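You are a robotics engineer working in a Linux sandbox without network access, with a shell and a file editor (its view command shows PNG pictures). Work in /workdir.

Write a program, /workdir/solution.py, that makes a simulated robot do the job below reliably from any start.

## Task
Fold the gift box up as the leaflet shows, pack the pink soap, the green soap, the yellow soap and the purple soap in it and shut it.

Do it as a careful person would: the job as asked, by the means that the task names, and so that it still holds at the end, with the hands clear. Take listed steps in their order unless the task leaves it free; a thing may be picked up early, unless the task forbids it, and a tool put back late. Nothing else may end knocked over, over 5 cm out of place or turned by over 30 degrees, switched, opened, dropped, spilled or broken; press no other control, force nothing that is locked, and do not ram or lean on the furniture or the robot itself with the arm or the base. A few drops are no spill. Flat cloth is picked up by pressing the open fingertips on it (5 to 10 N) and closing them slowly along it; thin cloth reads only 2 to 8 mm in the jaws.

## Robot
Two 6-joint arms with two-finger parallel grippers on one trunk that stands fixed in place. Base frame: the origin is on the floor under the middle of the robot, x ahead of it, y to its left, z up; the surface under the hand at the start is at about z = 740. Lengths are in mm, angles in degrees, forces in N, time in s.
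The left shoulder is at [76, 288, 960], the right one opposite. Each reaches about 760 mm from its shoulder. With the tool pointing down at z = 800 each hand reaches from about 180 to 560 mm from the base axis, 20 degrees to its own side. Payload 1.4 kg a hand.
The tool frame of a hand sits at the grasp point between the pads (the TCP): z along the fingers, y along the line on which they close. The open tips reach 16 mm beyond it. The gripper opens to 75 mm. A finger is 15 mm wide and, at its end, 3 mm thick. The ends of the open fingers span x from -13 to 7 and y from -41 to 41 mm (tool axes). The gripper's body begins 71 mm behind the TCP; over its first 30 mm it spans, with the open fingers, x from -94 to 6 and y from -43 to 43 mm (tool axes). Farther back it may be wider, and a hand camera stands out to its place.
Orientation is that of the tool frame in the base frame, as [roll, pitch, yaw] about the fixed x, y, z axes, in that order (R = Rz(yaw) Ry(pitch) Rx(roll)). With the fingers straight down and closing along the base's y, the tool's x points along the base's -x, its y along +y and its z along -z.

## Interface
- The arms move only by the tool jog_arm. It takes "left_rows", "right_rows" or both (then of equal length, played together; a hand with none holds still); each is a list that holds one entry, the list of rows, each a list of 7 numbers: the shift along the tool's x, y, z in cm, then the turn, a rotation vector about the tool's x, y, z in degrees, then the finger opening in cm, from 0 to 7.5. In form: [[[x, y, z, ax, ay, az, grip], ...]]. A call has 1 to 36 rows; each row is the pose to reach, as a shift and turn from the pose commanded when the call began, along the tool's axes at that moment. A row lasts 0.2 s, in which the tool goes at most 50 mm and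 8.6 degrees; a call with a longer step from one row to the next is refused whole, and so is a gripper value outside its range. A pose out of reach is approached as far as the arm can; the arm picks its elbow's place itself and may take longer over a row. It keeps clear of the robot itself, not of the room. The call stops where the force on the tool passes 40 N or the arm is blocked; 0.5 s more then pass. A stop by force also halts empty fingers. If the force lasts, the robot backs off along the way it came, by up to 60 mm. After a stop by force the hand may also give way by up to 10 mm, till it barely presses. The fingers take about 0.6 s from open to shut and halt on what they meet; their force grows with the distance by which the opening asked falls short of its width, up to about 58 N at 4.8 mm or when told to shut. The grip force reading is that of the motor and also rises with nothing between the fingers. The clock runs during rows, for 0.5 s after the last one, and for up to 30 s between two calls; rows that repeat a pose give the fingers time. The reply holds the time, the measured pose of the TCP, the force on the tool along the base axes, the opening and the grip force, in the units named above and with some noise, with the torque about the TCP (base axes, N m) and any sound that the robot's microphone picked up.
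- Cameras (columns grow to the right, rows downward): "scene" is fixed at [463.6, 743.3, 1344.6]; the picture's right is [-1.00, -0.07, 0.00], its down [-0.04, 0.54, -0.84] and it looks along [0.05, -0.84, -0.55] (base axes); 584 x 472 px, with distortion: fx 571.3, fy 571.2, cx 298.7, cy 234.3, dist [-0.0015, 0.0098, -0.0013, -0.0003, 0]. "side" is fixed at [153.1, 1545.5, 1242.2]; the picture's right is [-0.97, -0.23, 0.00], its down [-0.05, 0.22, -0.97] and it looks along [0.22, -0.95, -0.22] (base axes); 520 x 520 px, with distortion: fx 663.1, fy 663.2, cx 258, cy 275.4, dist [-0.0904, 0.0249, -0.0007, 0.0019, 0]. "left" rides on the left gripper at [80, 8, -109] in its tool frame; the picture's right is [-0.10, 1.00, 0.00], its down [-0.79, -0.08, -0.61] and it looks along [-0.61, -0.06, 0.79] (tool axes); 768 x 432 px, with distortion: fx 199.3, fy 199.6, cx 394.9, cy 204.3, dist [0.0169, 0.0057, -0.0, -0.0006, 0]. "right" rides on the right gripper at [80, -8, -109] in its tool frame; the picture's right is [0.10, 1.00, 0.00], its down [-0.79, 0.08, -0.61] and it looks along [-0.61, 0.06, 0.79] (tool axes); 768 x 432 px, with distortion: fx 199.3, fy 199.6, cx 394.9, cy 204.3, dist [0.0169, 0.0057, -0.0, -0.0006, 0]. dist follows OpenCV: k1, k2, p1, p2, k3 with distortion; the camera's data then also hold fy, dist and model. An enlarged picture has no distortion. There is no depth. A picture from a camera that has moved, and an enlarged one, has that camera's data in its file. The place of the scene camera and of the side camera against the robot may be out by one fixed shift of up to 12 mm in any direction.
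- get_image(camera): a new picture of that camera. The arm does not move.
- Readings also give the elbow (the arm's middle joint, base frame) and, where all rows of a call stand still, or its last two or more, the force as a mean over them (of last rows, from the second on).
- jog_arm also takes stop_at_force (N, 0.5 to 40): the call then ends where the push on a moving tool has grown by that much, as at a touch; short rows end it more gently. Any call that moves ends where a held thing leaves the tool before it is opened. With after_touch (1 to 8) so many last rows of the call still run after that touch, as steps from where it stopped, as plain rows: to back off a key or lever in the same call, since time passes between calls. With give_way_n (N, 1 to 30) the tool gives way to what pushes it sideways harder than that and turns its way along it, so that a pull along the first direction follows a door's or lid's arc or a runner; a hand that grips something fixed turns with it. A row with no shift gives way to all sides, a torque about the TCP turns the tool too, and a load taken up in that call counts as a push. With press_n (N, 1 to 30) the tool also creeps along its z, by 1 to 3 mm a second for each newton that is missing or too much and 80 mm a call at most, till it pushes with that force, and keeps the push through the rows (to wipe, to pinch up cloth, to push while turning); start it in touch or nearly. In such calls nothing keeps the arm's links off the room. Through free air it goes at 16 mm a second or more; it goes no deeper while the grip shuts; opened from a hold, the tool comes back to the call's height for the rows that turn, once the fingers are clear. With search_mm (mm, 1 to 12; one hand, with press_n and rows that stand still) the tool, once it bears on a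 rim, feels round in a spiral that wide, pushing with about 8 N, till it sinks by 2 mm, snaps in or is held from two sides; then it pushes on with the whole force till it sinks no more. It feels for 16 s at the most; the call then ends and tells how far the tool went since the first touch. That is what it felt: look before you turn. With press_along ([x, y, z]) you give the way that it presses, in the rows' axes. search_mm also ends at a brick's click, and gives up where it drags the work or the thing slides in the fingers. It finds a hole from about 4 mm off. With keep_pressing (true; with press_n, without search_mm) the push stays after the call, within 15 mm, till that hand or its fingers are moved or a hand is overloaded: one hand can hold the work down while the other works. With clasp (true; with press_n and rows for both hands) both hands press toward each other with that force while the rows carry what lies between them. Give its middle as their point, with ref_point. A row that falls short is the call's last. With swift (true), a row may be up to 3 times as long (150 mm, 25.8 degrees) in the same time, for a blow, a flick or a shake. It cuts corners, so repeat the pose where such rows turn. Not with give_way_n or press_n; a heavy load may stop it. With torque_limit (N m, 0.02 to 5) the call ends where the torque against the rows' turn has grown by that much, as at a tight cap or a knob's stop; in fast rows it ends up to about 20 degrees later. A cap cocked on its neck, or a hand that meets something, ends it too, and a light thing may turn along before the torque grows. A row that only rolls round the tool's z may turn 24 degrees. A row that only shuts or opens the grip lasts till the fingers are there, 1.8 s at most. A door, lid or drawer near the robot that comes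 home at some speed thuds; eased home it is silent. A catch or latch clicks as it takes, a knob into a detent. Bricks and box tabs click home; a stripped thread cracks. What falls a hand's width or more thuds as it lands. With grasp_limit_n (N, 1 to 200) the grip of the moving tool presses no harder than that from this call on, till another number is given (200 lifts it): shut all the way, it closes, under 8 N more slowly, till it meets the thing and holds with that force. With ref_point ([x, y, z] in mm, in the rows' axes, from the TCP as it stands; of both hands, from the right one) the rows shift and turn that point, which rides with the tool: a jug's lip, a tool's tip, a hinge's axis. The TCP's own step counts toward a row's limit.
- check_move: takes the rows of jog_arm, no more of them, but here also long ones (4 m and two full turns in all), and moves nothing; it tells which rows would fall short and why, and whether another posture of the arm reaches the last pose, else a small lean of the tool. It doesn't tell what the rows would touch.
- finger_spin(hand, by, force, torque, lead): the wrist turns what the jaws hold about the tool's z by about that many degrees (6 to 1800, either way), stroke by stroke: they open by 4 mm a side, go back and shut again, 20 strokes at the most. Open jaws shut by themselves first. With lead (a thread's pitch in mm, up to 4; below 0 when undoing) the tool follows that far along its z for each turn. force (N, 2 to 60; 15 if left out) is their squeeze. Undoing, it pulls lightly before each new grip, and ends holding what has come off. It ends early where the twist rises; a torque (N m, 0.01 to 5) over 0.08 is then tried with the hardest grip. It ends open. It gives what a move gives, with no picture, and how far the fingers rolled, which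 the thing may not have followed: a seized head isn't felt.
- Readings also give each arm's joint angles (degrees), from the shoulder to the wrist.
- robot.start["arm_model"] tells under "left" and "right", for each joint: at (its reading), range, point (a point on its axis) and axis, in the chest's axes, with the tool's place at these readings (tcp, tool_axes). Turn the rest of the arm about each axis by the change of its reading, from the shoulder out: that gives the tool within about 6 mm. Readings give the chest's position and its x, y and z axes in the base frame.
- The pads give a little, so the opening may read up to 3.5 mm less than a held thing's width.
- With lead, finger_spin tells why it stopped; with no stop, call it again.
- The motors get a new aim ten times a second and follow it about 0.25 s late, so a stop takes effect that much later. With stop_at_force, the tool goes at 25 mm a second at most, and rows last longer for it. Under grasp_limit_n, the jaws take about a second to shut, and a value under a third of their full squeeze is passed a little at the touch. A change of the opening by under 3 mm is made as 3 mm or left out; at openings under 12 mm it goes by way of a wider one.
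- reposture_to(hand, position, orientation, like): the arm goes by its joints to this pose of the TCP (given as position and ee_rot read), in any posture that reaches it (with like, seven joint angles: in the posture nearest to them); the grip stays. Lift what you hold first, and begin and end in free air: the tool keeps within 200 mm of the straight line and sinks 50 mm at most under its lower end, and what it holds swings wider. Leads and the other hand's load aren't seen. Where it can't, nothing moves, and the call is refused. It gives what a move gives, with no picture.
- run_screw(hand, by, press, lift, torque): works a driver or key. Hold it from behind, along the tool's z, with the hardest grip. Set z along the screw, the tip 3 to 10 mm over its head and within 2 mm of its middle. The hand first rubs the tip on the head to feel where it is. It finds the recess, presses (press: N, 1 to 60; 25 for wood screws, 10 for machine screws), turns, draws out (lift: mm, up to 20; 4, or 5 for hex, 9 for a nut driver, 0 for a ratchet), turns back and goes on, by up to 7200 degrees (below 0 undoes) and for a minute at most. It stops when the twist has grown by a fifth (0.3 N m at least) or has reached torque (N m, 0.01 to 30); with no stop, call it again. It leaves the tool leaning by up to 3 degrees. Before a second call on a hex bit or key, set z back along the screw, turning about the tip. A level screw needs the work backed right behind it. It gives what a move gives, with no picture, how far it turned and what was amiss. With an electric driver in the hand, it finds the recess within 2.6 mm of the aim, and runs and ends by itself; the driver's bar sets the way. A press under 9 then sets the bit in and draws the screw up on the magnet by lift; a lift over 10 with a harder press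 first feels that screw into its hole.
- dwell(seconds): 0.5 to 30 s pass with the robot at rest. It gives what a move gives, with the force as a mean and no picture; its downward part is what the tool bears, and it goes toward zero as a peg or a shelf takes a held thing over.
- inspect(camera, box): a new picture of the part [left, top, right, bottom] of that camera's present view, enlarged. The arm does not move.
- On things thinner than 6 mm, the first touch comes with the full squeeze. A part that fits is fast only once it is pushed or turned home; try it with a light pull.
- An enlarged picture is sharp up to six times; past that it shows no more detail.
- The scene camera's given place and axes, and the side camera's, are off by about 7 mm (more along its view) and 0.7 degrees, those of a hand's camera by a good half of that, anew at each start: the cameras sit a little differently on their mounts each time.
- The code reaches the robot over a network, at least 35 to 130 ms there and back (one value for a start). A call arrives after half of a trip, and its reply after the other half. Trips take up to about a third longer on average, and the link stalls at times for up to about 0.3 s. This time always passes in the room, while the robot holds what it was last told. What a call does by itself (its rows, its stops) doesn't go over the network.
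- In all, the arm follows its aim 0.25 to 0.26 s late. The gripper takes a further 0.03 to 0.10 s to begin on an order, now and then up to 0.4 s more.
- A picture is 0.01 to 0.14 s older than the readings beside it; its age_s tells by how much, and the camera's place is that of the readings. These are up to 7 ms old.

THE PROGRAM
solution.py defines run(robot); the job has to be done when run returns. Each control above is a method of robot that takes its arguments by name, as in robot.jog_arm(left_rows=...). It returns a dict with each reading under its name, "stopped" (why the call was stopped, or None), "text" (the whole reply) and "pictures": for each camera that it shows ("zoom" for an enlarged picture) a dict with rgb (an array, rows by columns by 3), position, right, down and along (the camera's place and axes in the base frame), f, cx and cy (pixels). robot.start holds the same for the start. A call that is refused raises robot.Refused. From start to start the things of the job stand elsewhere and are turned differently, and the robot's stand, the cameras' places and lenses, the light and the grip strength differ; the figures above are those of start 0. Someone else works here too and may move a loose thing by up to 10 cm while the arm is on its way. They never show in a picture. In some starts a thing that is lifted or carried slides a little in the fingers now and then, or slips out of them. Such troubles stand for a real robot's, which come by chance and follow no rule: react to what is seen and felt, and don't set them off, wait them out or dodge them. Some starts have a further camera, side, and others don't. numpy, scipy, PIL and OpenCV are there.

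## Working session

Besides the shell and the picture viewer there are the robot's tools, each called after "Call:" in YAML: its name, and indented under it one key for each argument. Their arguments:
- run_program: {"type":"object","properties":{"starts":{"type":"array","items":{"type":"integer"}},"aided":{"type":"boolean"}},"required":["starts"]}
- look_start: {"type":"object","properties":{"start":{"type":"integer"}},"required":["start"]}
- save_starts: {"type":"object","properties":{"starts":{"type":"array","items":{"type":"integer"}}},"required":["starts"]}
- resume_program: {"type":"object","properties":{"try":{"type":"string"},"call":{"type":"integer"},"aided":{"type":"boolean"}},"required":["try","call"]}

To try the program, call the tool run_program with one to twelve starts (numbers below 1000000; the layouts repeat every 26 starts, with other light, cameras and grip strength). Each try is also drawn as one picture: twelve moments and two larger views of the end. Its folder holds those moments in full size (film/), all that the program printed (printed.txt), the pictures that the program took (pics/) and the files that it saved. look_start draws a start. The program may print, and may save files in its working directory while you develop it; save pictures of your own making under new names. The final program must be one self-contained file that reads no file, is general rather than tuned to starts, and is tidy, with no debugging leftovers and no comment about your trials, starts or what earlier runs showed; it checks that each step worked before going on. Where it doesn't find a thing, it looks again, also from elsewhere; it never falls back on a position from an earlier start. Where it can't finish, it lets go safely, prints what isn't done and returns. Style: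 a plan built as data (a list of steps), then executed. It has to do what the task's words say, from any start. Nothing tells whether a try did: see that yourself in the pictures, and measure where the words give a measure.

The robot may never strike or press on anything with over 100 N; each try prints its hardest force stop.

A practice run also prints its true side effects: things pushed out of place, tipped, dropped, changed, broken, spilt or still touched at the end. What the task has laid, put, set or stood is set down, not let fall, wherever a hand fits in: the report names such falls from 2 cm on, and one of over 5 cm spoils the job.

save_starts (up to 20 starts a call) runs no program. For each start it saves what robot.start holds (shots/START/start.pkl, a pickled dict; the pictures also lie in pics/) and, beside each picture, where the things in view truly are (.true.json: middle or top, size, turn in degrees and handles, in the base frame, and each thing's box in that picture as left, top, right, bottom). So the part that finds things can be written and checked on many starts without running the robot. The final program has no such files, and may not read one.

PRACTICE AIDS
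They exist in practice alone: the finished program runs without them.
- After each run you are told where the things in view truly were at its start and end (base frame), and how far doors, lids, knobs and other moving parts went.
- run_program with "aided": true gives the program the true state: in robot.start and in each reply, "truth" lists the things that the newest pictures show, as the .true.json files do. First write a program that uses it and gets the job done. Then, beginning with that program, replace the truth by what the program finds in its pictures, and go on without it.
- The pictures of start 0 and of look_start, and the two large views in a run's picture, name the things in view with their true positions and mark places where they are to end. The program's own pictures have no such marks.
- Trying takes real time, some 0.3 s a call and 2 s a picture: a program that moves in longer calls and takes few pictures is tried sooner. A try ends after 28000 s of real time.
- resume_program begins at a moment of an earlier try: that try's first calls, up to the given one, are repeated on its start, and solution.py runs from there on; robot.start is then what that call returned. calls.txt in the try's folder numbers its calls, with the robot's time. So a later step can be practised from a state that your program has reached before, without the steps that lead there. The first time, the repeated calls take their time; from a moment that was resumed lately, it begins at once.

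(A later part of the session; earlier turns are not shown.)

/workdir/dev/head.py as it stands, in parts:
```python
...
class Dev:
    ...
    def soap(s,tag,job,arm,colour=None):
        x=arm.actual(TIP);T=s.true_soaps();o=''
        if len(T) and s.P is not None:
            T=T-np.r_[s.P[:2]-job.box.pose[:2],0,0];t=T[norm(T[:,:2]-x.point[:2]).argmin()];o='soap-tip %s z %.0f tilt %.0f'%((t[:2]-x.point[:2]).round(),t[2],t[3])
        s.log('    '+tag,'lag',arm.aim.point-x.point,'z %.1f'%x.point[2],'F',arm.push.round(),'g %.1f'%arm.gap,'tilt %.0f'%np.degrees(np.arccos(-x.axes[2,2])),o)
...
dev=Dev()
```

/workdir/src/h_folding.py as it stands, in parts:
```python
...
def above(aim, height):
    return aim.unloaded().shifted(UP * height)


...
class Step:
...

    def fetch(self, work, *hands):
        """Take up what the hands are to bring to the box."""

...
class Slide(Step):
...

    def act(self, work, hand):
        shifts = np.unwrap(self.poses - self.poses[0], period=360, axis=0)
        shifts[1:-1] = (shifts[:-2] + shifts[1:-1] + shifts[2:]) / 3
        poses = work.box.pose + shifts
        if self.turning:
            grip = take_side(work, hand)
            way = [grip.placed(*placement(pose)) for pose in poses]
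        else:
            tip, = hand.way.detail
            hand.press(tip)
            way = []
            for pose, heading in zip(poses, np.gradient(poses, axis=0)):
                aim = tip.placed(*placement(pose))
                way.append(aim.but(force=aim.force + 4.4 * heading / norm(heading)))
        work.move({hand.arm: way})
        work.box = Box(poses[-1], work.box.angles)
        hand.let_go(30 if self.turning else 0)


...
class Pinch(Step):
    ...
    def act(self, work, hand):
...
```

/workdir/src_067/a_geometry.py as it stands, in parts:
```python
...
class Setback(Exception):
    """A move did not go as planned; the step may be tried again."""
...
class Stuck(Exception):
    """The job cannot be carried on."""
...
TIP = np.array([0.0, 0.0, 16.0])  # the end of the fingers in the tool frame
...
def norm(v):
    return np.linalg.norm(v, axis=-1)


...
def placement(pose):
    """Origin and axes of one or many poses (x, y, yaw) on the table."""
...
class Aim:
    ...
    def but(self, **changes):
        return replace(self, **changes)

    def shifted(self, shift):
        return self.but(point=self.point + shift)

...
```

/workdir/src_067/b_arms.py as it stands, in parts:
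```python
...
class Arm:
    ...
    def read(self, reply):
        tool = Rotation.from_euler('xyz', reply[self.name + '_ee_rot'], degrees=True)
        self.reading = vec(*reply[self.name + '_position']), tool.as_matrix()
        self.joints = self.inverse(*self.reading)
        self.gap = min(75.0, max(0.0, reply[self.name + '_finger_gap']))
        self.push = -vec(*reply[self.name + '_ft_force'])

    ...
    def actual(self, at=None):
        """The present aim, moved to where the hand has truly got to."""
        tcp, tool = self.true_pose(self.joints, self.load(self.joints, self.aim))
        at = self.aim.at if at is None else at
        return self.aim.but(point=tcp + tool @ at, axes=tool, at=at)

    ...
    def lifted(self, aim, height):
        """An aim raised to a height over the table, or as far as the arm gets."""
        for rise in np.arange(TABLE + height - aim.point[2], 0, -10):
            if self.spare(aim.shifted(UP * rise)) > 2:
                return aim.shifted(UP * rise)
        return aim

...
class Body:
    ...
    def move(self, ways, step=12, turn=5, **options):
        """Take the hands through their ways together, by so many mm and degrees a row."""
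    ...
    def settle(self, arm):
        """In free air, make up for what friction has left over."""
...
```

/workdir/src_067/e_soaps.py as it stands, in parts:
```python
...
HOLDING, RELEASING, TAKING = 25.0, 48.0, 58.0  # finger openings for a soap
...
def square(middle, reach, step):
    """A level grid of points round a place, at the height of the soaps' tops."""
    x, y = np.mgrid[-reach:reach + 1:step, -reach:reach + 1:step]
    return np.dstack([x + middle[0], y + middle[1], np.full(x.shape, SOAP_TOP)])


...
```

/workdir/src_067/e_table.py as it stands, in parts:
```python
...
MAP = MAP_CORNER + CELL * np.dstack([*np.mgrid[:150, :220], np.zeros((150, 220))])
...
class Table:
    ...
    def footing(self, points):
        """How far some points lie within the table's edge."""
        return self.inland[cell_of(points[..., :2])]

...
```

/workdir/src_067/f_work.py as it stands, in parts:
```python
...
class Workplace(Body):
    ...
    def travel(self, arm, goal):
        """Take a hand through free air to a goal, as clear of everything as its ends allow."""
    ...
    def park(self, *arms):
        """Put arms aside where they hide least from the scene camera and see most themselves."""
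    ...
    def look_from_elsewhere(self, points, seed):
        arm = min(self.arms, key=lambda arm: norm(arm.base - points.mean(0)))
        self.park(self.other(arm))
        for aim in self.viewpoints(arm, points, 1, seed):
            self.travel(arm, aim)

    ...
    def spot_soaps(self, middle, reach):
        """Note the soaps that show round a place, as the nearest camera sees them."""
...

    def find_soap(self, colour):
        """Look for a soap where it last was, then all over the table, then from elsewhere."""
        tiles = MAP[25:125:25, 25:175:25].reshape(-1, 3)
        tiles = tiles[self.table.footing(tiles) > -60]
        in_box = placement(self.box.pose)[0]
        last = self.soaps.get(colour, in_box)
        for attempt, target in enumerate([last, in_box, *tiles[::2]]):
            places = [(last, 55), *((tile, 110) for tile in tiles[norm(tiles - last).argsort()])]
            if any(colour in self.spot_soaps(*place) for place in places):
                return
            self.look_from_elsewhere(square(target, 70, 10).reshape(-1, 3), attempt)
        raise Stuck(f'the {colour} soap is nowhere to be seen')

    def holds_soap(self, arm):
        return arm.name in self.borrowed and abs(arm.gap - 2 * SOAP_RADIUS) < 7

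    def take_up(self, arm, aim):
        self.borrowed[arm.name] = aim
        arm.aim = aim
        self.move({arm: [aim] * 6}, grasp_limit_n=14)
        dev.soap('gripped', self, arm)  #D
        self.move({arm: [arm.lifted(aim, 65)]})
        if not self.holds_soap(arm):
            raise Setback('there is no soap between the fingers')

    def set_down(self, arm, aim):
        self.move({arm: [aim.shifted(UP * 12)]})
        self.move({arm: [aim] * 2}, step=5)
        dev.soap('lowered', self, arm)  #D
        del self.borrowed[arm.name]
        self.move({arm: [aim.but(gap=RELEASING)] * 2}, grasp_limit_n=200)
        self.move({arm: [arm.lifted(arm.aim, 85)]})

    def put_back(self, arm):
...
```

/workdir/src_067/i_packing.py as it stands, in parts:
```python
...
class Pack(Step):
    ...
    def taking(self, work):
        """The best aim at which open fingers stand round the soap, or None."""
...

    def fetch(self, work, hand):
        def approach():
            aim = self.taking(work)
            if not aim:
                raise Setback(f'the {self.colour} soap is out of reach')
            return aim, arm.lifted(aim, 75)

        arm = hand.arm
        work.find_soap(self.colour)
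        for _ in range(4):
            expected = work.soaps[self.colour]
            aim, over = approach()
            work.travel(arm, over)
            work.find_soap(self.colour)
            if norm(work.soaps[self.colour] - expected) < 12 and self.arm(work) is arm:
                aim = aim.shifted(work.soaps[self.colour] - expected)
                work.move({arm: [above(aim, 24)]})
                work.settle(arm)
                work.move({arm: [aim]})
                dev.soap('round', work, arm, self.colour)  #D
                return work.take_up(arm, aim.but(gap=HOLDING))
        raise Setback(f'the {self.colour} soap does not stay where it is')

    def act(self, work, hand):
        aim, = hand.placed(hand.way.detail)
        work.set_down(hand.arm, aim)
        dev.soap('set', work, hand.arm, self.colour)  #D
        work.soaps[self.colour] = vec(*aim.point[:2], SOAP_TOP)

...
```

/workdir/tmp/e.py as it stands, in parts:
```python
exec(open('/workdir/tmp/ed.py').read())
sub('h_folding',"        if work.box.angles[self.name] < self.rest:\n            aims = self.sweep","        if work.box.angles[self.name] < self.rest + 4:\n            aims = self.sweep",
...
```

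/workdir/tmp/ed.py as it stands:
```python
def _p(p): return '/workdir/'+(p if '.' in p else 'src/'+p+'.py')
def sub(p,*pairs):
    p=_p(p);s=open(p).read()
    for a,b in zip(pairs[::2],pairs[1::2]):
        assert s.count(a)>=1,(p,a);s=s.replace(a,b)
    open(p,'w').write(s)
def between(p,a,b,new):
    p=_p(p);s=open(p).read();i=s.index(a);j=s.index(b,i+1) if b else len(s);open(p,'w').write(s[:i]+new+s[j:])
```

```bash
cd /workdir && grep -h "lowered" runs/06[678]_start*/log.txt | awk '{for(i=1;i<=NF;i++) if($i=="z"){print $(i+1); break}}' | sort -n | tr '\n' ' '; echo; sed -n '/^class Body/,$p' src/b_arms.py; grep -n "def arc" -A22 src/b_arms.py
```

```text
746.2 746.3 746.4 746.6 746.6 746.9 747.1 747.3 747.3 747.3 747.4 747.5 747.5 747.8 747.9 747.9 747.9 747.9 748.1 748.2 748.4 748.4 748.5 748.8 748.8 748.8 748.9 748.9 748.9 748.9 749.0 749.0 749.4 749.4 749.5 749.5 749.5 749.5 749.5 749.5 749.6 749.7 749.7 749.7 749.8 749.8 749.8 750.2 750.2 750.4 750.4 750.5 750.5 750.6 750.6 750.7 750.8 750.9 751.0 751.0 751.1 751.1 751.2 751.3 751.4 751.6 751.7 752.1 753.0 753.9 754.0 
class Body:
    """The robot's two arms, moved by aims in the base frame."""

    def __init__(self, robot):
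        self.robot = robot
        self.arms = [Arm(name, robot.start) for name in ('left', 'right')]
        self.clicks = 0

    def other(self, arm):
        return self.arms[arm is self.arms[0]]

    def take_in(self, reply):
        for arm in self.arms:
            arm.read(reply)
        heard = reply['text'].partition('heard:')[2].partition('\n')[0]
        self.clicks += heard.count('click')
        dev.reply(self, reply)  #D

    def wait(self, seconds):
        self.take_in(self.robot.dwell(seconds=seconds))

    def move(self, ways, step=12, turn=5, **options):
        """Take the hands through their ways together, by so many mm and degrees a row."""
        aims = {arm: arm.aim for arm in ways}
        try:
            rows = {arm: arm.commands(way, step, turn) for arm, way in ways.items()}
        except Setback:
            for arm in ways:
                arm.aim = aims[arm]
            raise
        length = max(map(len, rows.values()))
        for first in range(0, length, 36):
            for arm, poses in rows.items():
                part = (poses + poses[-1:] * (length - len(poses)))[first:first + 36]
                tcp, tool = arm.command
                options[arm.name + '_rows'] = [[
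                    [*(tool.T @ (p - tcp) / 10).tolist(), *rotation_vector(tool.T @ r).tolist(),
                     float(np.clip(gap, 0, 75)) / 10] for p, r, gap in part]]
                arm.command = part[-1][:2]
            reply = self.robot.jog_arm(**options)
            self.take_in(reply)
            if reply['stopped'] or 'out of reach' in reply['text']:
                for arm in ways:
                    arm.resume()
                trouble = Slip if 'held thing left' in reply['text'] else Setback
                raise trouble(f"the arm stopped ({reply['stopped'] or 'out of reach'})")

    def settle(self, arm):
        """In free air, make up for what friction has left over."""
        for _ in range(3):
            if norm(arm.actual().point - arm.aim.point) < 1.8:
                break
            arm.command = arm.forward(arm.joints + FRICTION * arm.heading)[2:]
            short = arm.joints_at(arm.aim)[0] - arm.joints
            arm.heading = np.where(abs(short) > 0.15, np.sign(short), arm.heading)
            self.move({arm: [arm.aim] * 2})
        dev.log('    settled', arm.name, _, arm.actual().point - arm.aim.point)  #D

    def let_go(self, arm, gap):
        """Ease off where the hand has got to, open it so wide and draw it back."""
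        for opening in (arm.aim.gap, gap):
            arm.aim = arm.aim.but(point=arm.actual(TIP).point, at=TIP, axes=arm.actual().axes)
            options = {'grasp_limit_n': 200} if opening == gap else {}
            self.move({arm: [arm.aim.unloaded().but(gap=opening)]}, **options)
        self.move({arm: [arm.aim.drawn_back(50)]}, step=25)
201:    def arc(self, goal, height):
202-        """A way to a goal: up to a height over the table, across by the joints and down."""
203-        ends = [self.lifted(aim, height) for aim in (self.aim.unloaded(), goal)]
204-        first, last = (self.inverse(aim.tcp, aim.axes) for aim in ends)
205-        across = []
206-        for joints in np.linspace(first, last, 3 + int(abs(last - first).max() / 12))[1:-1]:
207-            while self.forward(joints)[2][2] < TABLE + height + TIP[2]:
208-                joints[1] -= 1
209-            aim = self.aim_at(joints, goal.gap)
210-            rearmost = aim.tcp[0] + (HULL @ aim.axes[0]).min()
211-            across.append(aim.shifted(X * max(0, TRUNK + 20 - rearmost)))
212-        return [ends[0], *across, ends[1], goal]
213-
214-    def within_limits(self, joints, at):
215-        """Joint angles within their limits that keep a point of the tool in place, if not its axes."""
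216-        def pose(angles):
217-            tcp, tool = self.forward(angles)[2:]
218-            return np.r_[tcp + tool @ at, 45 * tool.ravel()]
219-
220-        low, high = (LIMITS + [-1, 1]).T
221-        clipped, wanted = np.clip(joints, low, high), pose(joints)
222-        if (clipped == joints).all():
223-            return joints
```

```bash
cd /workdir && cat > tmp/e1.py <<'E'
exec(open('/workdir/tmp/ed.py').read())
between('f_work','    def find_soap(self','    def holds_soap','''    def find_soap(self, colour):
        """Look for a soap where it is likely to be, then all over the table, then from elsewhere."""
        tiles = MAP[25:125:25, 25:175:25].reshape(-1, 3)
        tiles = tiles[self.table.footing(tiles) > -60]
        in_box = placement(self.box.pose)[0]

        def likely():
            others = [top for name, top in self.soaps.items() if name not in self.packed]
            return self.soaps.get(colour, np.mean(others or [in_box], axis=0))

        for attempt, target in enumerate([None, None, None, in_box, *tiles[::2]]):
            place = likely()
            squares = [(place, 55), *((tile, 110) for tile in tiles[norm(tiles - place).argsort()])]
            if any(colour in self.spot_soaps(*each) for each in squares):
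                return
            if len(self.parked) < 2 and not attempt:
                self.park(*self.arms)
            else:
                target = likely() if target is None else target
                self.look_from_elsewhere(square(target, 70, 10).reshape(-1, 3), attempt)
        raise Stuck(f'the {colour} soap is nowhere to be seen')

''')
sub('f_work',"""        dev.soap('lowered', self, arm)  #D
""","""        dev.soap('lowered', self, arm)  #D
        if arm.actual(TIP).point[2] > aim.point[2] + 15:
            self.move({arm: [arm.lifted(aim, 85)]})
            raise Setback('something is under the soap')
""")
between('i_packing','    def fetch(self','    def act(self','''    def fetch(self, work, hand):
        arm = hand.arm
        for attempt in range(4):
            work.find_soap(self.colour)
            expected, aim = work.soaps[self.colour], self.taking(work)
            if not aim or self.arm(work) is not arm:
                raise Setback(f'the {self.colour} soap is out of reach')
            work.travel(arm, arm.lifted(aim, 75))
            seen = self.colour in work.spot_soaps(expected, 55)
            shift = work.soaps[self.colour] - expected
            if norm(shift) < 12 and (seen or attempt):
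                aim = aim.shifted(shift)
                work.move({arm: [above(aim, 24)]})
                work.settle(arm)
                work.move({arm: [aim]})
                dev.soap('round', work, arm, self.colour)  #D
                return work.take_up(arm, aim.but(gap=HOLDING))
        raise Setback(f'the {self.colour} soap does not stay where it is')

''')
E
python3 tmp/e1.py; grep -n "def lifted" -A12 src/b_arms.py; cat src/g_planner.py
```

```text
194:    def lifted(self, aim, height):
195-        """An aim raised to a height over the table, or as far as the arm gets."""
196-        for rise in np.arange(TABLE + height - aim.point[2], 0, -10):
197-            if self.spare(aim.shifted(UP * rise)) > 2:
198-                return aim.shifted(UP * rise)
199-        return aim
200-
201-    def arc(self, goal, height):
202-        """A way to a goal: up to a height over the table, across by the joints and down."""
203-        ends = [self.lifted(aim, height) for aim in (self.aim.unloaded(), goal)]
204-        first, last = (self.inverse(aim.tcp, aim.axes) for aim in ends)
205-        across = []
206-        for joints in np.linspace(first, last, 3 + int(abs(last - first).max() / 12))[1:-1]:


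# ---------------------------------------------------------------- choosing how and where

DOABLE, FAIR, GOOD = 3.0, 4.5, 8.0  # the rating that will do, and those the box is moved for
GRID = np.stack(np.mgrid[260:661:20, -140:421:20, -180:180:10], -1).astype(float)
NEW_GRIP = 300.0  # taking hold of the box counts as much as sliding it this far


@dataclass(frozen=True, eq=False)
class Way:
    """How a hand could do its part of a step.

    aims are its most telling poses in the box frame, the first of them in free air.
    From detail the step makes all the others. Unless an arm is named, either may do it.
    """
    cost: float
    aims: list
    detail: tuple
    arm: Arm = None


class Hand:
    """An arm that does its part of a step, with aims given in the box frame."""

    def __init__(self, work, arm, way):
        self.work, self.arm, self.way = work, arm, way
        self.frame = placement(work.box.pose)

    def placed(self, aims):
        return [aim.placed(*self.frame) for aim in aims]

    def follow(self, *aims, **options):
        self.work.move({self.arm: self.placed(aims)}, **options)

    def follow_with(self, other, others_aims, *aims, **options):
        ways = {self.arm: self.placed(aims), other.arm: other.placed(others_aims)}
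        self.work.move(ways, **options)

    def tie(self, aim, turn=False):
        """Move the frame so that the hand is at this aim just where it has got to."""
        actual = self.arm.actual(aim.at)
        axes = actual.axes @ aim.axes.T if turn else self.frame[1]
        self.frame = actual.point - axes @ aim.point, axes
        self.arm.aim = actual if turn else actual.but(axes=self.arm.aim.axes)

    def press(self, aim):
        """Land gently on something and then take up the aim's force."""
        light = aim.but(force=aim.force * 3 / norm(aim.force), torque=ZERO)
        self.follow(aim.unloaded().shifted(-2 * light.force), aim.unloaded(), light, light, aim, step=15)

    def grasp(self, aim):
        """Take a wall of the box between the fingers."""
        self.follow(aim.but(gap=self.arm.aim.gap))
        self.follow(*[aim] * 4, grasp_limit_n=45)

    def let_go(self, gap=30.0):
        self.work.let_go(self.arm, gap)


def rating(work, arm, way, poses):
    """How well a way suits an arm with the box at each of some poses."""
    values = np.full(len(poses), COMFORT)
    for aim in way.aims[::-1]:
        alive = np.flatnonzero(values > 0)
        if alive.size:
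            origin, axes = placement(poses[alive])
            balls = placed_balls(aim)
            middles = origin[:, None] + balls[:, :3] @ np.swapaxes(axes, 1, 2)
            margins = [values[alive], arm.spare(aim.placed(origin, axes)),
                       work.table.clearance(middles, balls[:, 3]).min(1) / 2]
            if aim.force[2] < 0:
                margins.append(work.table.footing(middles[:, :2]).min(1) + 8)
            values[alive] = np.min(margins, axis=0)
    return values


def clear_ways(box, ways):
    """The ways on which the hand's body comes up to the box without touching it."""
    points = np.pad(Box(ZERO, box.angles).points() - UP * TABLE, ((0, 0), (0, 1)))
    return [way for way in ways
            if all(apart(placed_balls(aim)[6:], points) > 0 for aim in way.aims[:2])]


def castings(work, step):
    """Each choice of arms for a step, as a list of (arm, the ways of its part)."""
    for parts in step.options(work):
        parts = [clear_ways(work.box, ways) for ways in parts]
        for arms in itertools.permutations(work.arms, len(parts)):
            own = [[way for way in ways if way.arm in (None, arm)] for arm, ways in zip(arms, parts)]
            if all(own):
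                yield list(zip(arms, own))


def best_ways(work, step, pose, least):
    """The best list of (arm, way) for a step with the box at a pose, or None."""
    best, best_value = None, -np.inf
    for casting in castings(work, step):
        ranked = []
        for arm, ways in casting:
            rated = [(value - way.cost, arm, way) for way in ways
                     if (value := rating(work, arm, way, pose[None])[0]) >= least]
            ranked.append([(value, (arm, way), np.vstack([
                arm.balls(aim.placed(*placement(pose))) for aim in way.aims]))
                for value, arm, way in sorted(rated, key=lambda entry: -entry[0])[:16]])
        for entries in itertools.product(*ranked):
            values, choice, balls = zip(*entries)
            if sum(values) + 10 <= best_value:
                continue
            room = min(apart(*balls) / 2, 20) if len(balls) == 2 else 20
            if room >= least and sum(values) + room / 2 > best_value:
                best, best_value = choice, sum(values) + room / 2
    return best


def suitability(work, step, poses, least):
    """At which poses of the box each hand of a step has a way that is rated so well."""
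    suited = np.zeros(len(poses), bool)
    for casting in castings(work, step):
        alive = ~suited
        if len(casting) == 2:
            alive &= casting[0][0].side * cos_sin(poses[:, 2])[0] > 0.2
        for arm, ways in casting:
            wanting = alive.copy()
            for way in sorted(ways, key=lambda way: way.cost)[:40]:
                wanting[wanting] = rating(work, arm, way, poses[wanting]) < least
            alive &= ~wanting
        suited |= alive
    return suited


def tolls(work, poses, start):
    """What it costs to slide the box through each pose; infinite where it must not be."""
    points = Box(ZERO, work.box.angles).points()[::4] - UP * TABLE
    origins, axes = placement(poses)
    points = origins[:, None] + points @ np.swapaxes(axes, 1, 2)
    room = work.table.clearance(points).min(1)
    footing = np.minimum(work.table.footing(origins), work.table.footing(points.mean(1)) + 10)
    overhang = (work.table.footing(points) < 0).mean(1)
    allowed = (room >= min(10, room[start])) & (footing >= min(45, footing[start]))
    return np.where(allowed, 1 + np.maximum(30 - room, 0) / 6 + 4 * overhang, np.inf)


def slides(toll, turning):
    """All slides between neighbouring poses of the grid: from, to and at what cost."""
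    index = np.arange(toll.size).reshape(GRID.shape[:3])
    padded = np.pad(index, ((1, 1), (1, 1), (0, 0)), mode='edge')
    edges = []
    for step in itertools.product((-1, 0, 1), (-1, 0, 1), (-1, 0, 1) if turning else (0,)):
        target = np.roll(padded, step, (0, 1, 2))[1:-1, 1:-1].ravel()
        cost = (toll + toll[target]) / 2 * (norm(vec(20, 20, 22) * step) + 1)
        edges.append(np.c_[index.ravel(), target, cost][np.isfinite(cost)])
    return np.unique(np.vstack(edges), axis=0).T


def first_leg(work, steps, later, mover, least):
    """Find the best place for one of some steps and for later ones, and the first hold on the way.

    Gives the arm, its way and the poses through which it is to slide the box, or None.
    """
    poses = GRID.reshape(-1, 3)
    start = norm(poses - vec(*work.box.pose[:2], wrapped(work.box.pose[2]))).argmin()
    poses = poses + work.box.pose - poses[start]
    toll = tolls(work, poses, start)
    allowed = np.flatnonzero(np.isfinite(toll))
    sources, targets, costs = slides(toll, mover.turning)
    holds = [(arm, way) for (arm, ways), in castings(work, mover) for way in ways]
    edges = []
    for layer, (arm, way) in enumerate(holds, 1):
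        rated = np.zeros(len(poses))
        rated[allowed] = rating(work, arm, way, poses[allowed])
        held = np.flatnonzero((rated > least) | (rated > DOABLE) & (norm(poses - poses[start]) < 40))
        inside = np.isin(sources, held) & np.isin(targets, held)
        shift = layer * len(poses)
        price = NEW_GRIP / 2 + 8 * (way.cost + COMFORT - rated[held])
        edges += [np.c_[sources + shift, targets + shift, costs][inside], np.c_[held, held + shift, price]]
    sources, targets, costs = np.vstack(edges).T
    size = (len(holds) + 1) * len(poses)
    graph = sparse.csr_matrix((costs, (sources.astype(int), targets.astype(int))), (size, size))
    costs, before = dijkstra(graph, False, start, True)
    goals = np.flatnonzero(np.isfinite(costs[:len(poses)]) & (costs[:len(poses)] > 0))
    count = np.zeros(len(poses))
    count[goals] = sum(suitability(work, step, poses[goals], least).astype(int) for step in steps)
    goals = np.flatnonzero(count)
    count[goals] += sum(0.7 * suitability(work, step, poses[goals], least) for step in later)
    around = ndimage.uniform_filter(count.reshape(GRID.shape[:3]), 3, mode=('nearest', 'nearest', 'wrap'))
    values = costs[goals] + 100 * toll[goals] - NEW_GRIP * around.ravel()[goals]
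    refused = []
    for goal in goals[values.argsort()]:
        if len(refused) > 25 or any(norm(poses[goal] - pose) < 35 for pose in refused):
            continue
        if any(best_ways(work, step, poses[goal], least) for step in steps):
            path = [goal]
            while path[0] != start:
                path.insert(0, before[path[0]])
            leg = np.array(list(itertools.takewhile(lambda node: node >= len(poses), path[1:])))
            dev.log('  route to', poses[goal], 'holds', sum(node < len(poses) for node in path) - 1, 'suits', count[goal], 'of', len(goals), 'refused', len(refused))  #D
            return *holds[leg[0] // len(poses) - 1], poses[leg % len(poses)]
        refused.append(poses[goal])
    return None
```

```bash
cd /workdir && cat > tmp/e1.py <<'E'
exec(open('/workdir/tmp/ed.py').read())
sub('f_work',"""        if arm.actual(TIP).point[2] > aim.point[2] + 15:
            self.move({arm: [arm.lifted(aim, 85)]})
""","""        if arm.actual(TIP).point[2] > aim.point[2] + leeway:
""","def set_down(self, arm, aim):","def set_down(self, arm, aim, leeway=np.inf):")
sub('i_packing',"work.set_down(hand.arm, aim)","work.set_down(hand.arm, aim, leeway=15)")
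E
python3 tmp/e1.py; sed -n 1,360p src/h_folding.py
```

```text
# ---------------------------------------------------------------- the steps of the folding

# Points on the outside of two closed fingers, from their end; the first four are its corners.
NIB = np.array([(x, side * (2.5 + 0.18 * back), -back) for back in range(0, 48, 3)
                for side in (-1, 1) for x in (-6 - 0.85 * back, 6)])
TILTS = list(itertools.product((90, 270), range(-30, 31, 10)))  # (closing, tilt) for leaning()


def sign_of(name):
    return 1 if name.startswith('right') else -1


def curl_of(box):
    return box.angles['wall top'] + box.angles['inner wall']


def is_rolled(box):
    return box.angles['front wall'] > 80 and curl_of(box) > 160


def contact(angles, name, place, axes):
    """With closed fingers ending by a place on a panel, the point of them that touches it."""
    nib = NIB @ axes.T @ panel_frame(angles, name)[0]
    on_panel = panel_at(nib + vec(*place, 0)) == INDEX[name]
    on_panel[:4] = True
    return nib[on_panel][nib[on_panel, 2].argmax()]


def touching(angles, name, place, axes, push=0.0, off=0.0):
    """Closed fingers that push on the outside of a panel, or keep so far off it."""
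    turn, origin = panel_frame(angles, name)
    depth = CARD / 2 + off + contact(angles, name, place, axes)[2]
    return Aim(origin + turn @ vec(*place, -depth), axes, force=push * turn[:, 2])


def standing(point, axes, push=0.0):
    """Closed fingers that press down on a level spot."""
    return Aim(point - UP * (NIB[:4] @ axes[2]).min(), axes, force=-UP * push)


def above(aim, height):
    return aim.unloaded().shifted(UP * height)


def front_grip(x, closing, tilt):
    """Fingers shut on the rolled front wall."""
    return Aim(vec(x, -58.3, 22), leaning(0, 0, closing, tilt))


def side_grip(side, along, tilt, flip, angle=88.0):
    """Fingers shut on a side that stands at an angle, as deep as the ears let their slanted edges."""
    axes, origin = panel_frame({side: angle}, side)
    c, s = cos_sin(tilt)
    aim = Aim(ZERO, tool_axes(axes @ vec(-sign_of(side) * c, s, 0), axes[:, 2])).flipped(flip)
    toward = -np.sign(aim.axes[1, 0])
    out = max(112, 136 - (50 - toward * along) * np.tan(np.radians(49 + toward * tilt)))
    return aim.shifted(origin + axes @ vec(out * sign_of(side), along, 0))


def side_ways(box, side, places=(0,), tilts=(0, -15, 15, -30, 30), more=lambda grip: []):
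    ways = []
    for detail in itertools.product([side], places, tilts, (False, True)):
        grip, upright = side_grip(*detail, box.angles[side]).but(gap=35), side_grip(*detail)
        cost = 0.1 * abs(detail[2] - tilts[0]) + 0.25 * (upright.point[2] - 27)
        ways.append(Way(cost, [grip.drawn_back(45), grip, *more(upright)], detail))
    return ways


def take_side(work, hand):
    """Grip a side and stand it upright."""
    hand.grasp(side_grip(*hand.way.detail, work.box.angles[hand.way.detail[0]]))
    grip = side_grip(*hand.way.detail)
    hand.follow(grip)
    if hand.arm.gap > 7:
        raise Setback('the side is not between the fingers')
    return grip


class Step:
    """A step of the plan.

    done() tells whether it still needs doing. options() lists how it could be done, each
    as the ways of one hand, or of a hand before and a hand behind the box. act() does it
    with the hands at the first aims of their ways, and leaves them clear of the box.
    loose has lists of the folds that the box may have afterwards, whether it works or not.
    """
    loose = ()
    most_tries = 5
    in_turn = False  # whether the later steps of its stage have to wait for it

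    def prepare(self, work):
        """Find out what options() needs to know."""

    def fetch(self, work, *hands):
        """Take up what the hands are to bring to the box."""

    def check(self, work):
        """See what has come of a try."""
        work.look(*self.loose)


@dataclass(frozen=True, eq=False)
class Slide(Step):
    """Slide the box through some poses, by a side if one stands and else by pressing on it."""
    turning: bool
    poses: np.ndarray = None

    def options(self, work):
        if self.turning:
            return [([way for side in ('left side', 'right side') if work.box.angles[side] > 55
                      for way in side_ways(work.box, side)],)]
        tips = [standing(vec(0, along, CARD), leaning(toward, 15, closing), 8)
                for along in (25,) for toward in range(0, 360, 90) for closing in range(0, 360, 90)]
        return [([Way(0, [above(tip, 30), tip], (tip,)) for tip in tips],)]

    def act(self, work, hand):
        shifts = np.unwrap(self.poses - self.poses[0], period=360, axis=0)
        shifts[1:-1] = (shifts[:-2] + shifts[1:-1] + shifts[2:]) / 3
        poses = work.box.pose + shifts
        if self.turning:
            grip = take_side(work, hand)
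            way = [grip.placed(*placement(pose)) for pose in poses]
        else:
            tip, = hand.way.detail
            hand.press(tip)
            way = []
            for pose, heading in zip(poses, np.gradient(poses, axis=0)):
                aim = tip.placed(*placement(pose))
                way.append(aim.but(force=aim.force + 4.4 * heading / norm(heading)))
        work.move({hand.arm: way})
        work.box = Box(poses[-1], work.box.angles)
        hand.let_go(30 if self.turning else 0)


@dataclass(frozen=True)
class Pinch(Step):
    """Crease a panel that hangs on one which lies on the table.

    One fingertip pins the lying panel while the other pushes the edge in and up. Card
    springs back, so this takes several strokes; the last folds it as far as `over`.
    """
    name: str
    along: float
    length: float
    squeeze: float
    over: float
    rest: float
    most_tries = 10

    def __str__(self):
        return f'fold the {self.name} up'

    @property
    def loose(self):
        return [any_angle(self.name)]

    def done(self, work):
        return work.box.angles[self.name] >= self.rest

    def aim(self, flip, inset, lean, gap, press=0.0, outer=0.0, told=None, inward=0.0):
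        """The inner tip on the card, inset from the crease, and the outer raised by the lean."""
        _, crease, axis, _ = PANELS[self.name]
        out = np.cross(UP, axis)
        c, s = cos_sin(lean)
        return Aim(crease + Y * self.along - out * inset + UP * CARD,
                   tool_axes(out * s - UP * c, out * c + UP * s), told or gap, TIP - Y * gap / 2,
                   -UP * (press + outer) - out * inward,
                   np.cross(out * gap, -UP * outer) / 1000).flipped(flip)

    def stance(self, angle):
        """How far out and how high the panel's edge is, and where the inner tip goes."""
        c, s = cos_sin(angle)
        out = max(self.length * c, 0) + CARD / 2 * s
        return out, self.length * s, min(69 - out, self.length + 16)

    def forces(self, effort=1.0):
        """Squeeze, press on the inner tip and push toward it."""
        squeeze = self.squeeze * effort
        return squeeze, 10 + 1.08 * squeeze, 0.36 * squeeze

    def folding(self, flip, inset, angle):
        """The outer tip on the face of the panel, which is folded over to an angle."""
        _, press, inward = self.forces()
        c, s = cos_sin(angle)
        radius = min(28, 0.45 * inset + 3)
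        x, z = inset + radius * c + CARD / 2 * s, radius * s - CARD / 2 * (1 + c)
        gap = np.hypot(x, z)
        return self.aim(flip, inset, np.degrees(np.arctan2(z, x)), gap, 0.8 * press,
                        told=gap - 2, inward=inward / 2)

    def options(self, work):
        _, height, inset = self.stance(work.box.angles[self.name])
        _, press, inward = self.forces()
        ways = []
        for flip in (False, True):
            aims = [self.aim(flip, inset, lean, 75, press, inward=inward) for lean in (-2, 22)]
            last = self.folding(flip, max(inset, self.stance(55)[2]), 125)
            ways.append(Way(0, [above(aims[0], height + 15), *aims, last], (flip,)))
        return [(ways,)]

    def act(self, work, hand):
        def aim(*values, **more):
            return self.aim(*hand.way.detail, inset, *values, **more)

        def spanning(lean):
            c, s = cos_sin(lean)
            gap = inset * c + np.sqrt(max(0, self.length ** 2 - (height + inset * s + CARD / 2) ** 2))
            return aim(lean, gap, press, told=gap - 15, inward=inward)

        before = work.box.angles[self.name]
        out, height, inset = self.stance(before)
        squeeze, press, inward = self.forces((1, 1.15, 0.9, 1.3)[work.setbacks[self] % 4])
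        hand.press(aim(-2, 75, 9, 9))
        dev.note('down', hand)  #D
        hand.tie(aim(-2, 75), turn=True)
        if before < 40:
            hand.follow(aim(-2, 75, press, 3), *[aim(-2, 72, press, 3, 60, inward)] * 3,
                        grasp_limit_n=squeeze + 2)
            dev.note('squeezed', hand, (self.name,))  #D
            gap = min(75, hand.arm.gap + 1.5)
            inset = gap - out
            hand.tie(aim(-2, gap))
            hand.follow(*map(spanning, np.linspace(0, 22, 12)), grasp_limit_n=squeeze)
            if before > 14:
                gap = (inset + 4) / cos_sin(22)[0]
                hand.follow(aim(22, gap, press, told=gap - 2, inward=inward), step=4)
        else:
            upright = aim(8, inset + 8, 0.8 * press, told=inset + 6, inward=inward / 2)
            over = [self.folding(*hand.way.detail, inset, angle)
                    for angle in np.linspace(min(115, self.over), self.over, 5)]
            hand.follow(upright, *over, grasp_limit_n=16, step=6)
        work.wait(3)
        dev.note('held', hand, (self.name,))  #D
        hand.tie(aim(21, hand.arm.gap))
        hand.follow(aim(21, 75, 0.6 * press), grasp_limit_n=200, step=4)
        hand.tie(aim(21, 75))
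        hand.follow(aim(21, 75), above(aim(10, 75), 65), step=25)


@dataclass(frozen=True)
class Ear(Step):
    """Sweep an ear in as far as `over` with closed fingers while the other hand holds the box.

    That bends a free side out, so the fingers then push it upright again.
    """
    name: str
    over: float
    rest: float

    def __str__(self):
        return f'fold the {self.name} in'

    @property
    def side(self):
        return PANELS[self.name][0]

    @property
    def loose(self):
        return [any_angle(self.name)]

    @property
    def end(self):
        return -1 if 'front' in self.name else 1

    def done(self, work):
        return work.box.angles[self.name] >= self.rest and work.box.angles[self.side] >= 72

    def spot(self, box, angle):
        """The folds at which the ear is met at an angle, and the place on it to push."""
        side = np.interp(angle, [0, 10, 90, 150, 165], [box.angles[self.side], 84, 82, 76, 71])
        place = (sign_of(self.name) * np.interp(angle, [30, 120], [104, 114]),
                 self.end * np.interp(angle, [0, 70], [110 - 2 * self.end, 100]))
        return {self.name: angle, self.side: 87 if is_rolled(box) else side}, self.name, place

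    def sweep(self, box, axes, count):
        begin = box.angles[self.name]
        aims = [touching(*self.spot(box, angle), axes) for angle in np.linspace(begin, self.over, count)]
        near = touching(*self.spot(box, begin), axes, off=10)
        return [above(near, 50), near, *aims]

    def nudge(self, box, axes):
        upright = touching({self.side: 94}, self.side, (124 * sign_of(self.name), 25 * self.end), axes, 3)
        near = upright.unloaded().shifted(vec(42 * sign_of(self.name), 0, -5))
        return [] if is_rolled(box) else [near, upright]

    def leverage(self, box, axes, angle):
        """How much a push tips the side over for what it folds the ear."""
        angles, name, place = self.spot(box, angle)
        angles[self.side] = 87 if angle < 90 else angles[self.side]
        x, y = abs(contact(angles, name, place, axes)[:2] + place)
        return (x - 86.5) / (y - 58)

    def options(self, work):
        box, sweeps = work.box, []
        for toward, lean, closing in itertools.product(range(0, 360, 45), (12, 24), range(0, 360, 45)):
            axes = leaning(toward, lean, closing)
            early, later, last = (self.leverage(box, axes, angle) for angle in (5, 25, self.over))
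            cost = 8 * last + 0.1 * lean + (0 if is_rolled(box) else 25 * max(early, later))
            sweeps.append((cost, axes))
        least = min(cost for cost, _ in sweeps)
        sweeps = [Way(cost - least, self.sweep(box, axes, 3) + self.nudge(box, axes), (axes,))
                  for cost, axes in sweeps if cost < least + 9]
        return [(sweeps, self.holds(box))[::-self.end]]

    def holds(self, box):
        """The ways to pin the far end of the blank, or to grip the front wall once it is rolled."""
        if is_rolled(box):
            grips = [front_grip(-50 * sign_of(self.name), *detail) for detail in TILTS]
            return [Way(0.1 * abs(tilt), [grip.but(gap=35).drawn_back(50), grip], (grip,))
                    for grip, (_, tilt) in zip(grips, TILTS)]
        ways = []
        for off, lean, closing in itertools.product((-40, 0, 40), (10, 25), range(0, 360, 45)):
            pin = standing(vec(0, -128 * self.end, CARD), leaning(off - 90 * self.end, lean, closing), 20)
            ways.append(Way(0.03 * abs(off), [above(pin, 30), pin], (pin,)))
        return ways

    def act(self, work, *hands):
        sweeper, holder = hands[::-self.end]
        (axes,), (hold,) = sweeper.way.detail, holder.way.detail
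        (holder.grasp if is_rolled(work.box) else holder.press)(hold)
        if work.box.angles[self.name] < self.rest + 4:
            aims = self.sweep(work.box, axes, 14)
            sweeper.follow(*aims[:2], step=15)
            sweeper.follow(*aims[2:4], step=5)
            sweeper.follow(*aims[4:])
            work.wait(3)
            dev.note('swept', sweeper, (self.name, self.side))  #D
            back = [touching(*self.spot(work.box, angle), axes) for angle in np.linspace(self.over, 80, 8)]
            sweeper.follow(*back, above(back[-1], 50))
            work.box = work.box.bent({self.name: 0.66 * (self.over - 25)})
        if nudge := self.nudge(work.box, axes):
            near, upright = nudge
            sweeper.follow(above(near, 30), near)
            sweeper.follow(upright, upright, step=6)
            dev.note('nudged', sweeper, (self.name, self.side))  #D
            sweeper.follow(near, above(near, 30))
            work.box = work.box.bent({self.side: 79.0})
        holder.let_go(holder.way.aims[0].gap)


def roll_folds(wall, curl):
    top = min(max(curl / 2, curl - 11), 90)
    return {'front wall': wall, 'wall top': top, 'inner wall': curl - top}


def raising(x, closing, tilt, wall, off=0.0):
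    """Closed fingers that push the front wall up to an angle by the far end of its card."""
    axes = leaning(-90, np.interp(wall, [20, 60], [40, 30]), closing, tilt)
    push = 0 if off else np.interp(wall, [70, 80, 91], [2.5, 3, 5.5])
    return touching(roll_folds(wall, 4 if off else 22), 'inner wall', (x, -144), axes, push, off)


def front_options(box, aims_of, offsets, lift):
    """The ways of a hand at the front wall, offset toward a side, and of one that holds that."""
    options = []
    for side in ('left side', 'right side'):
        ways = []
        for x, (closing, tilt) in itertools.product(offsets, TILTS):
```

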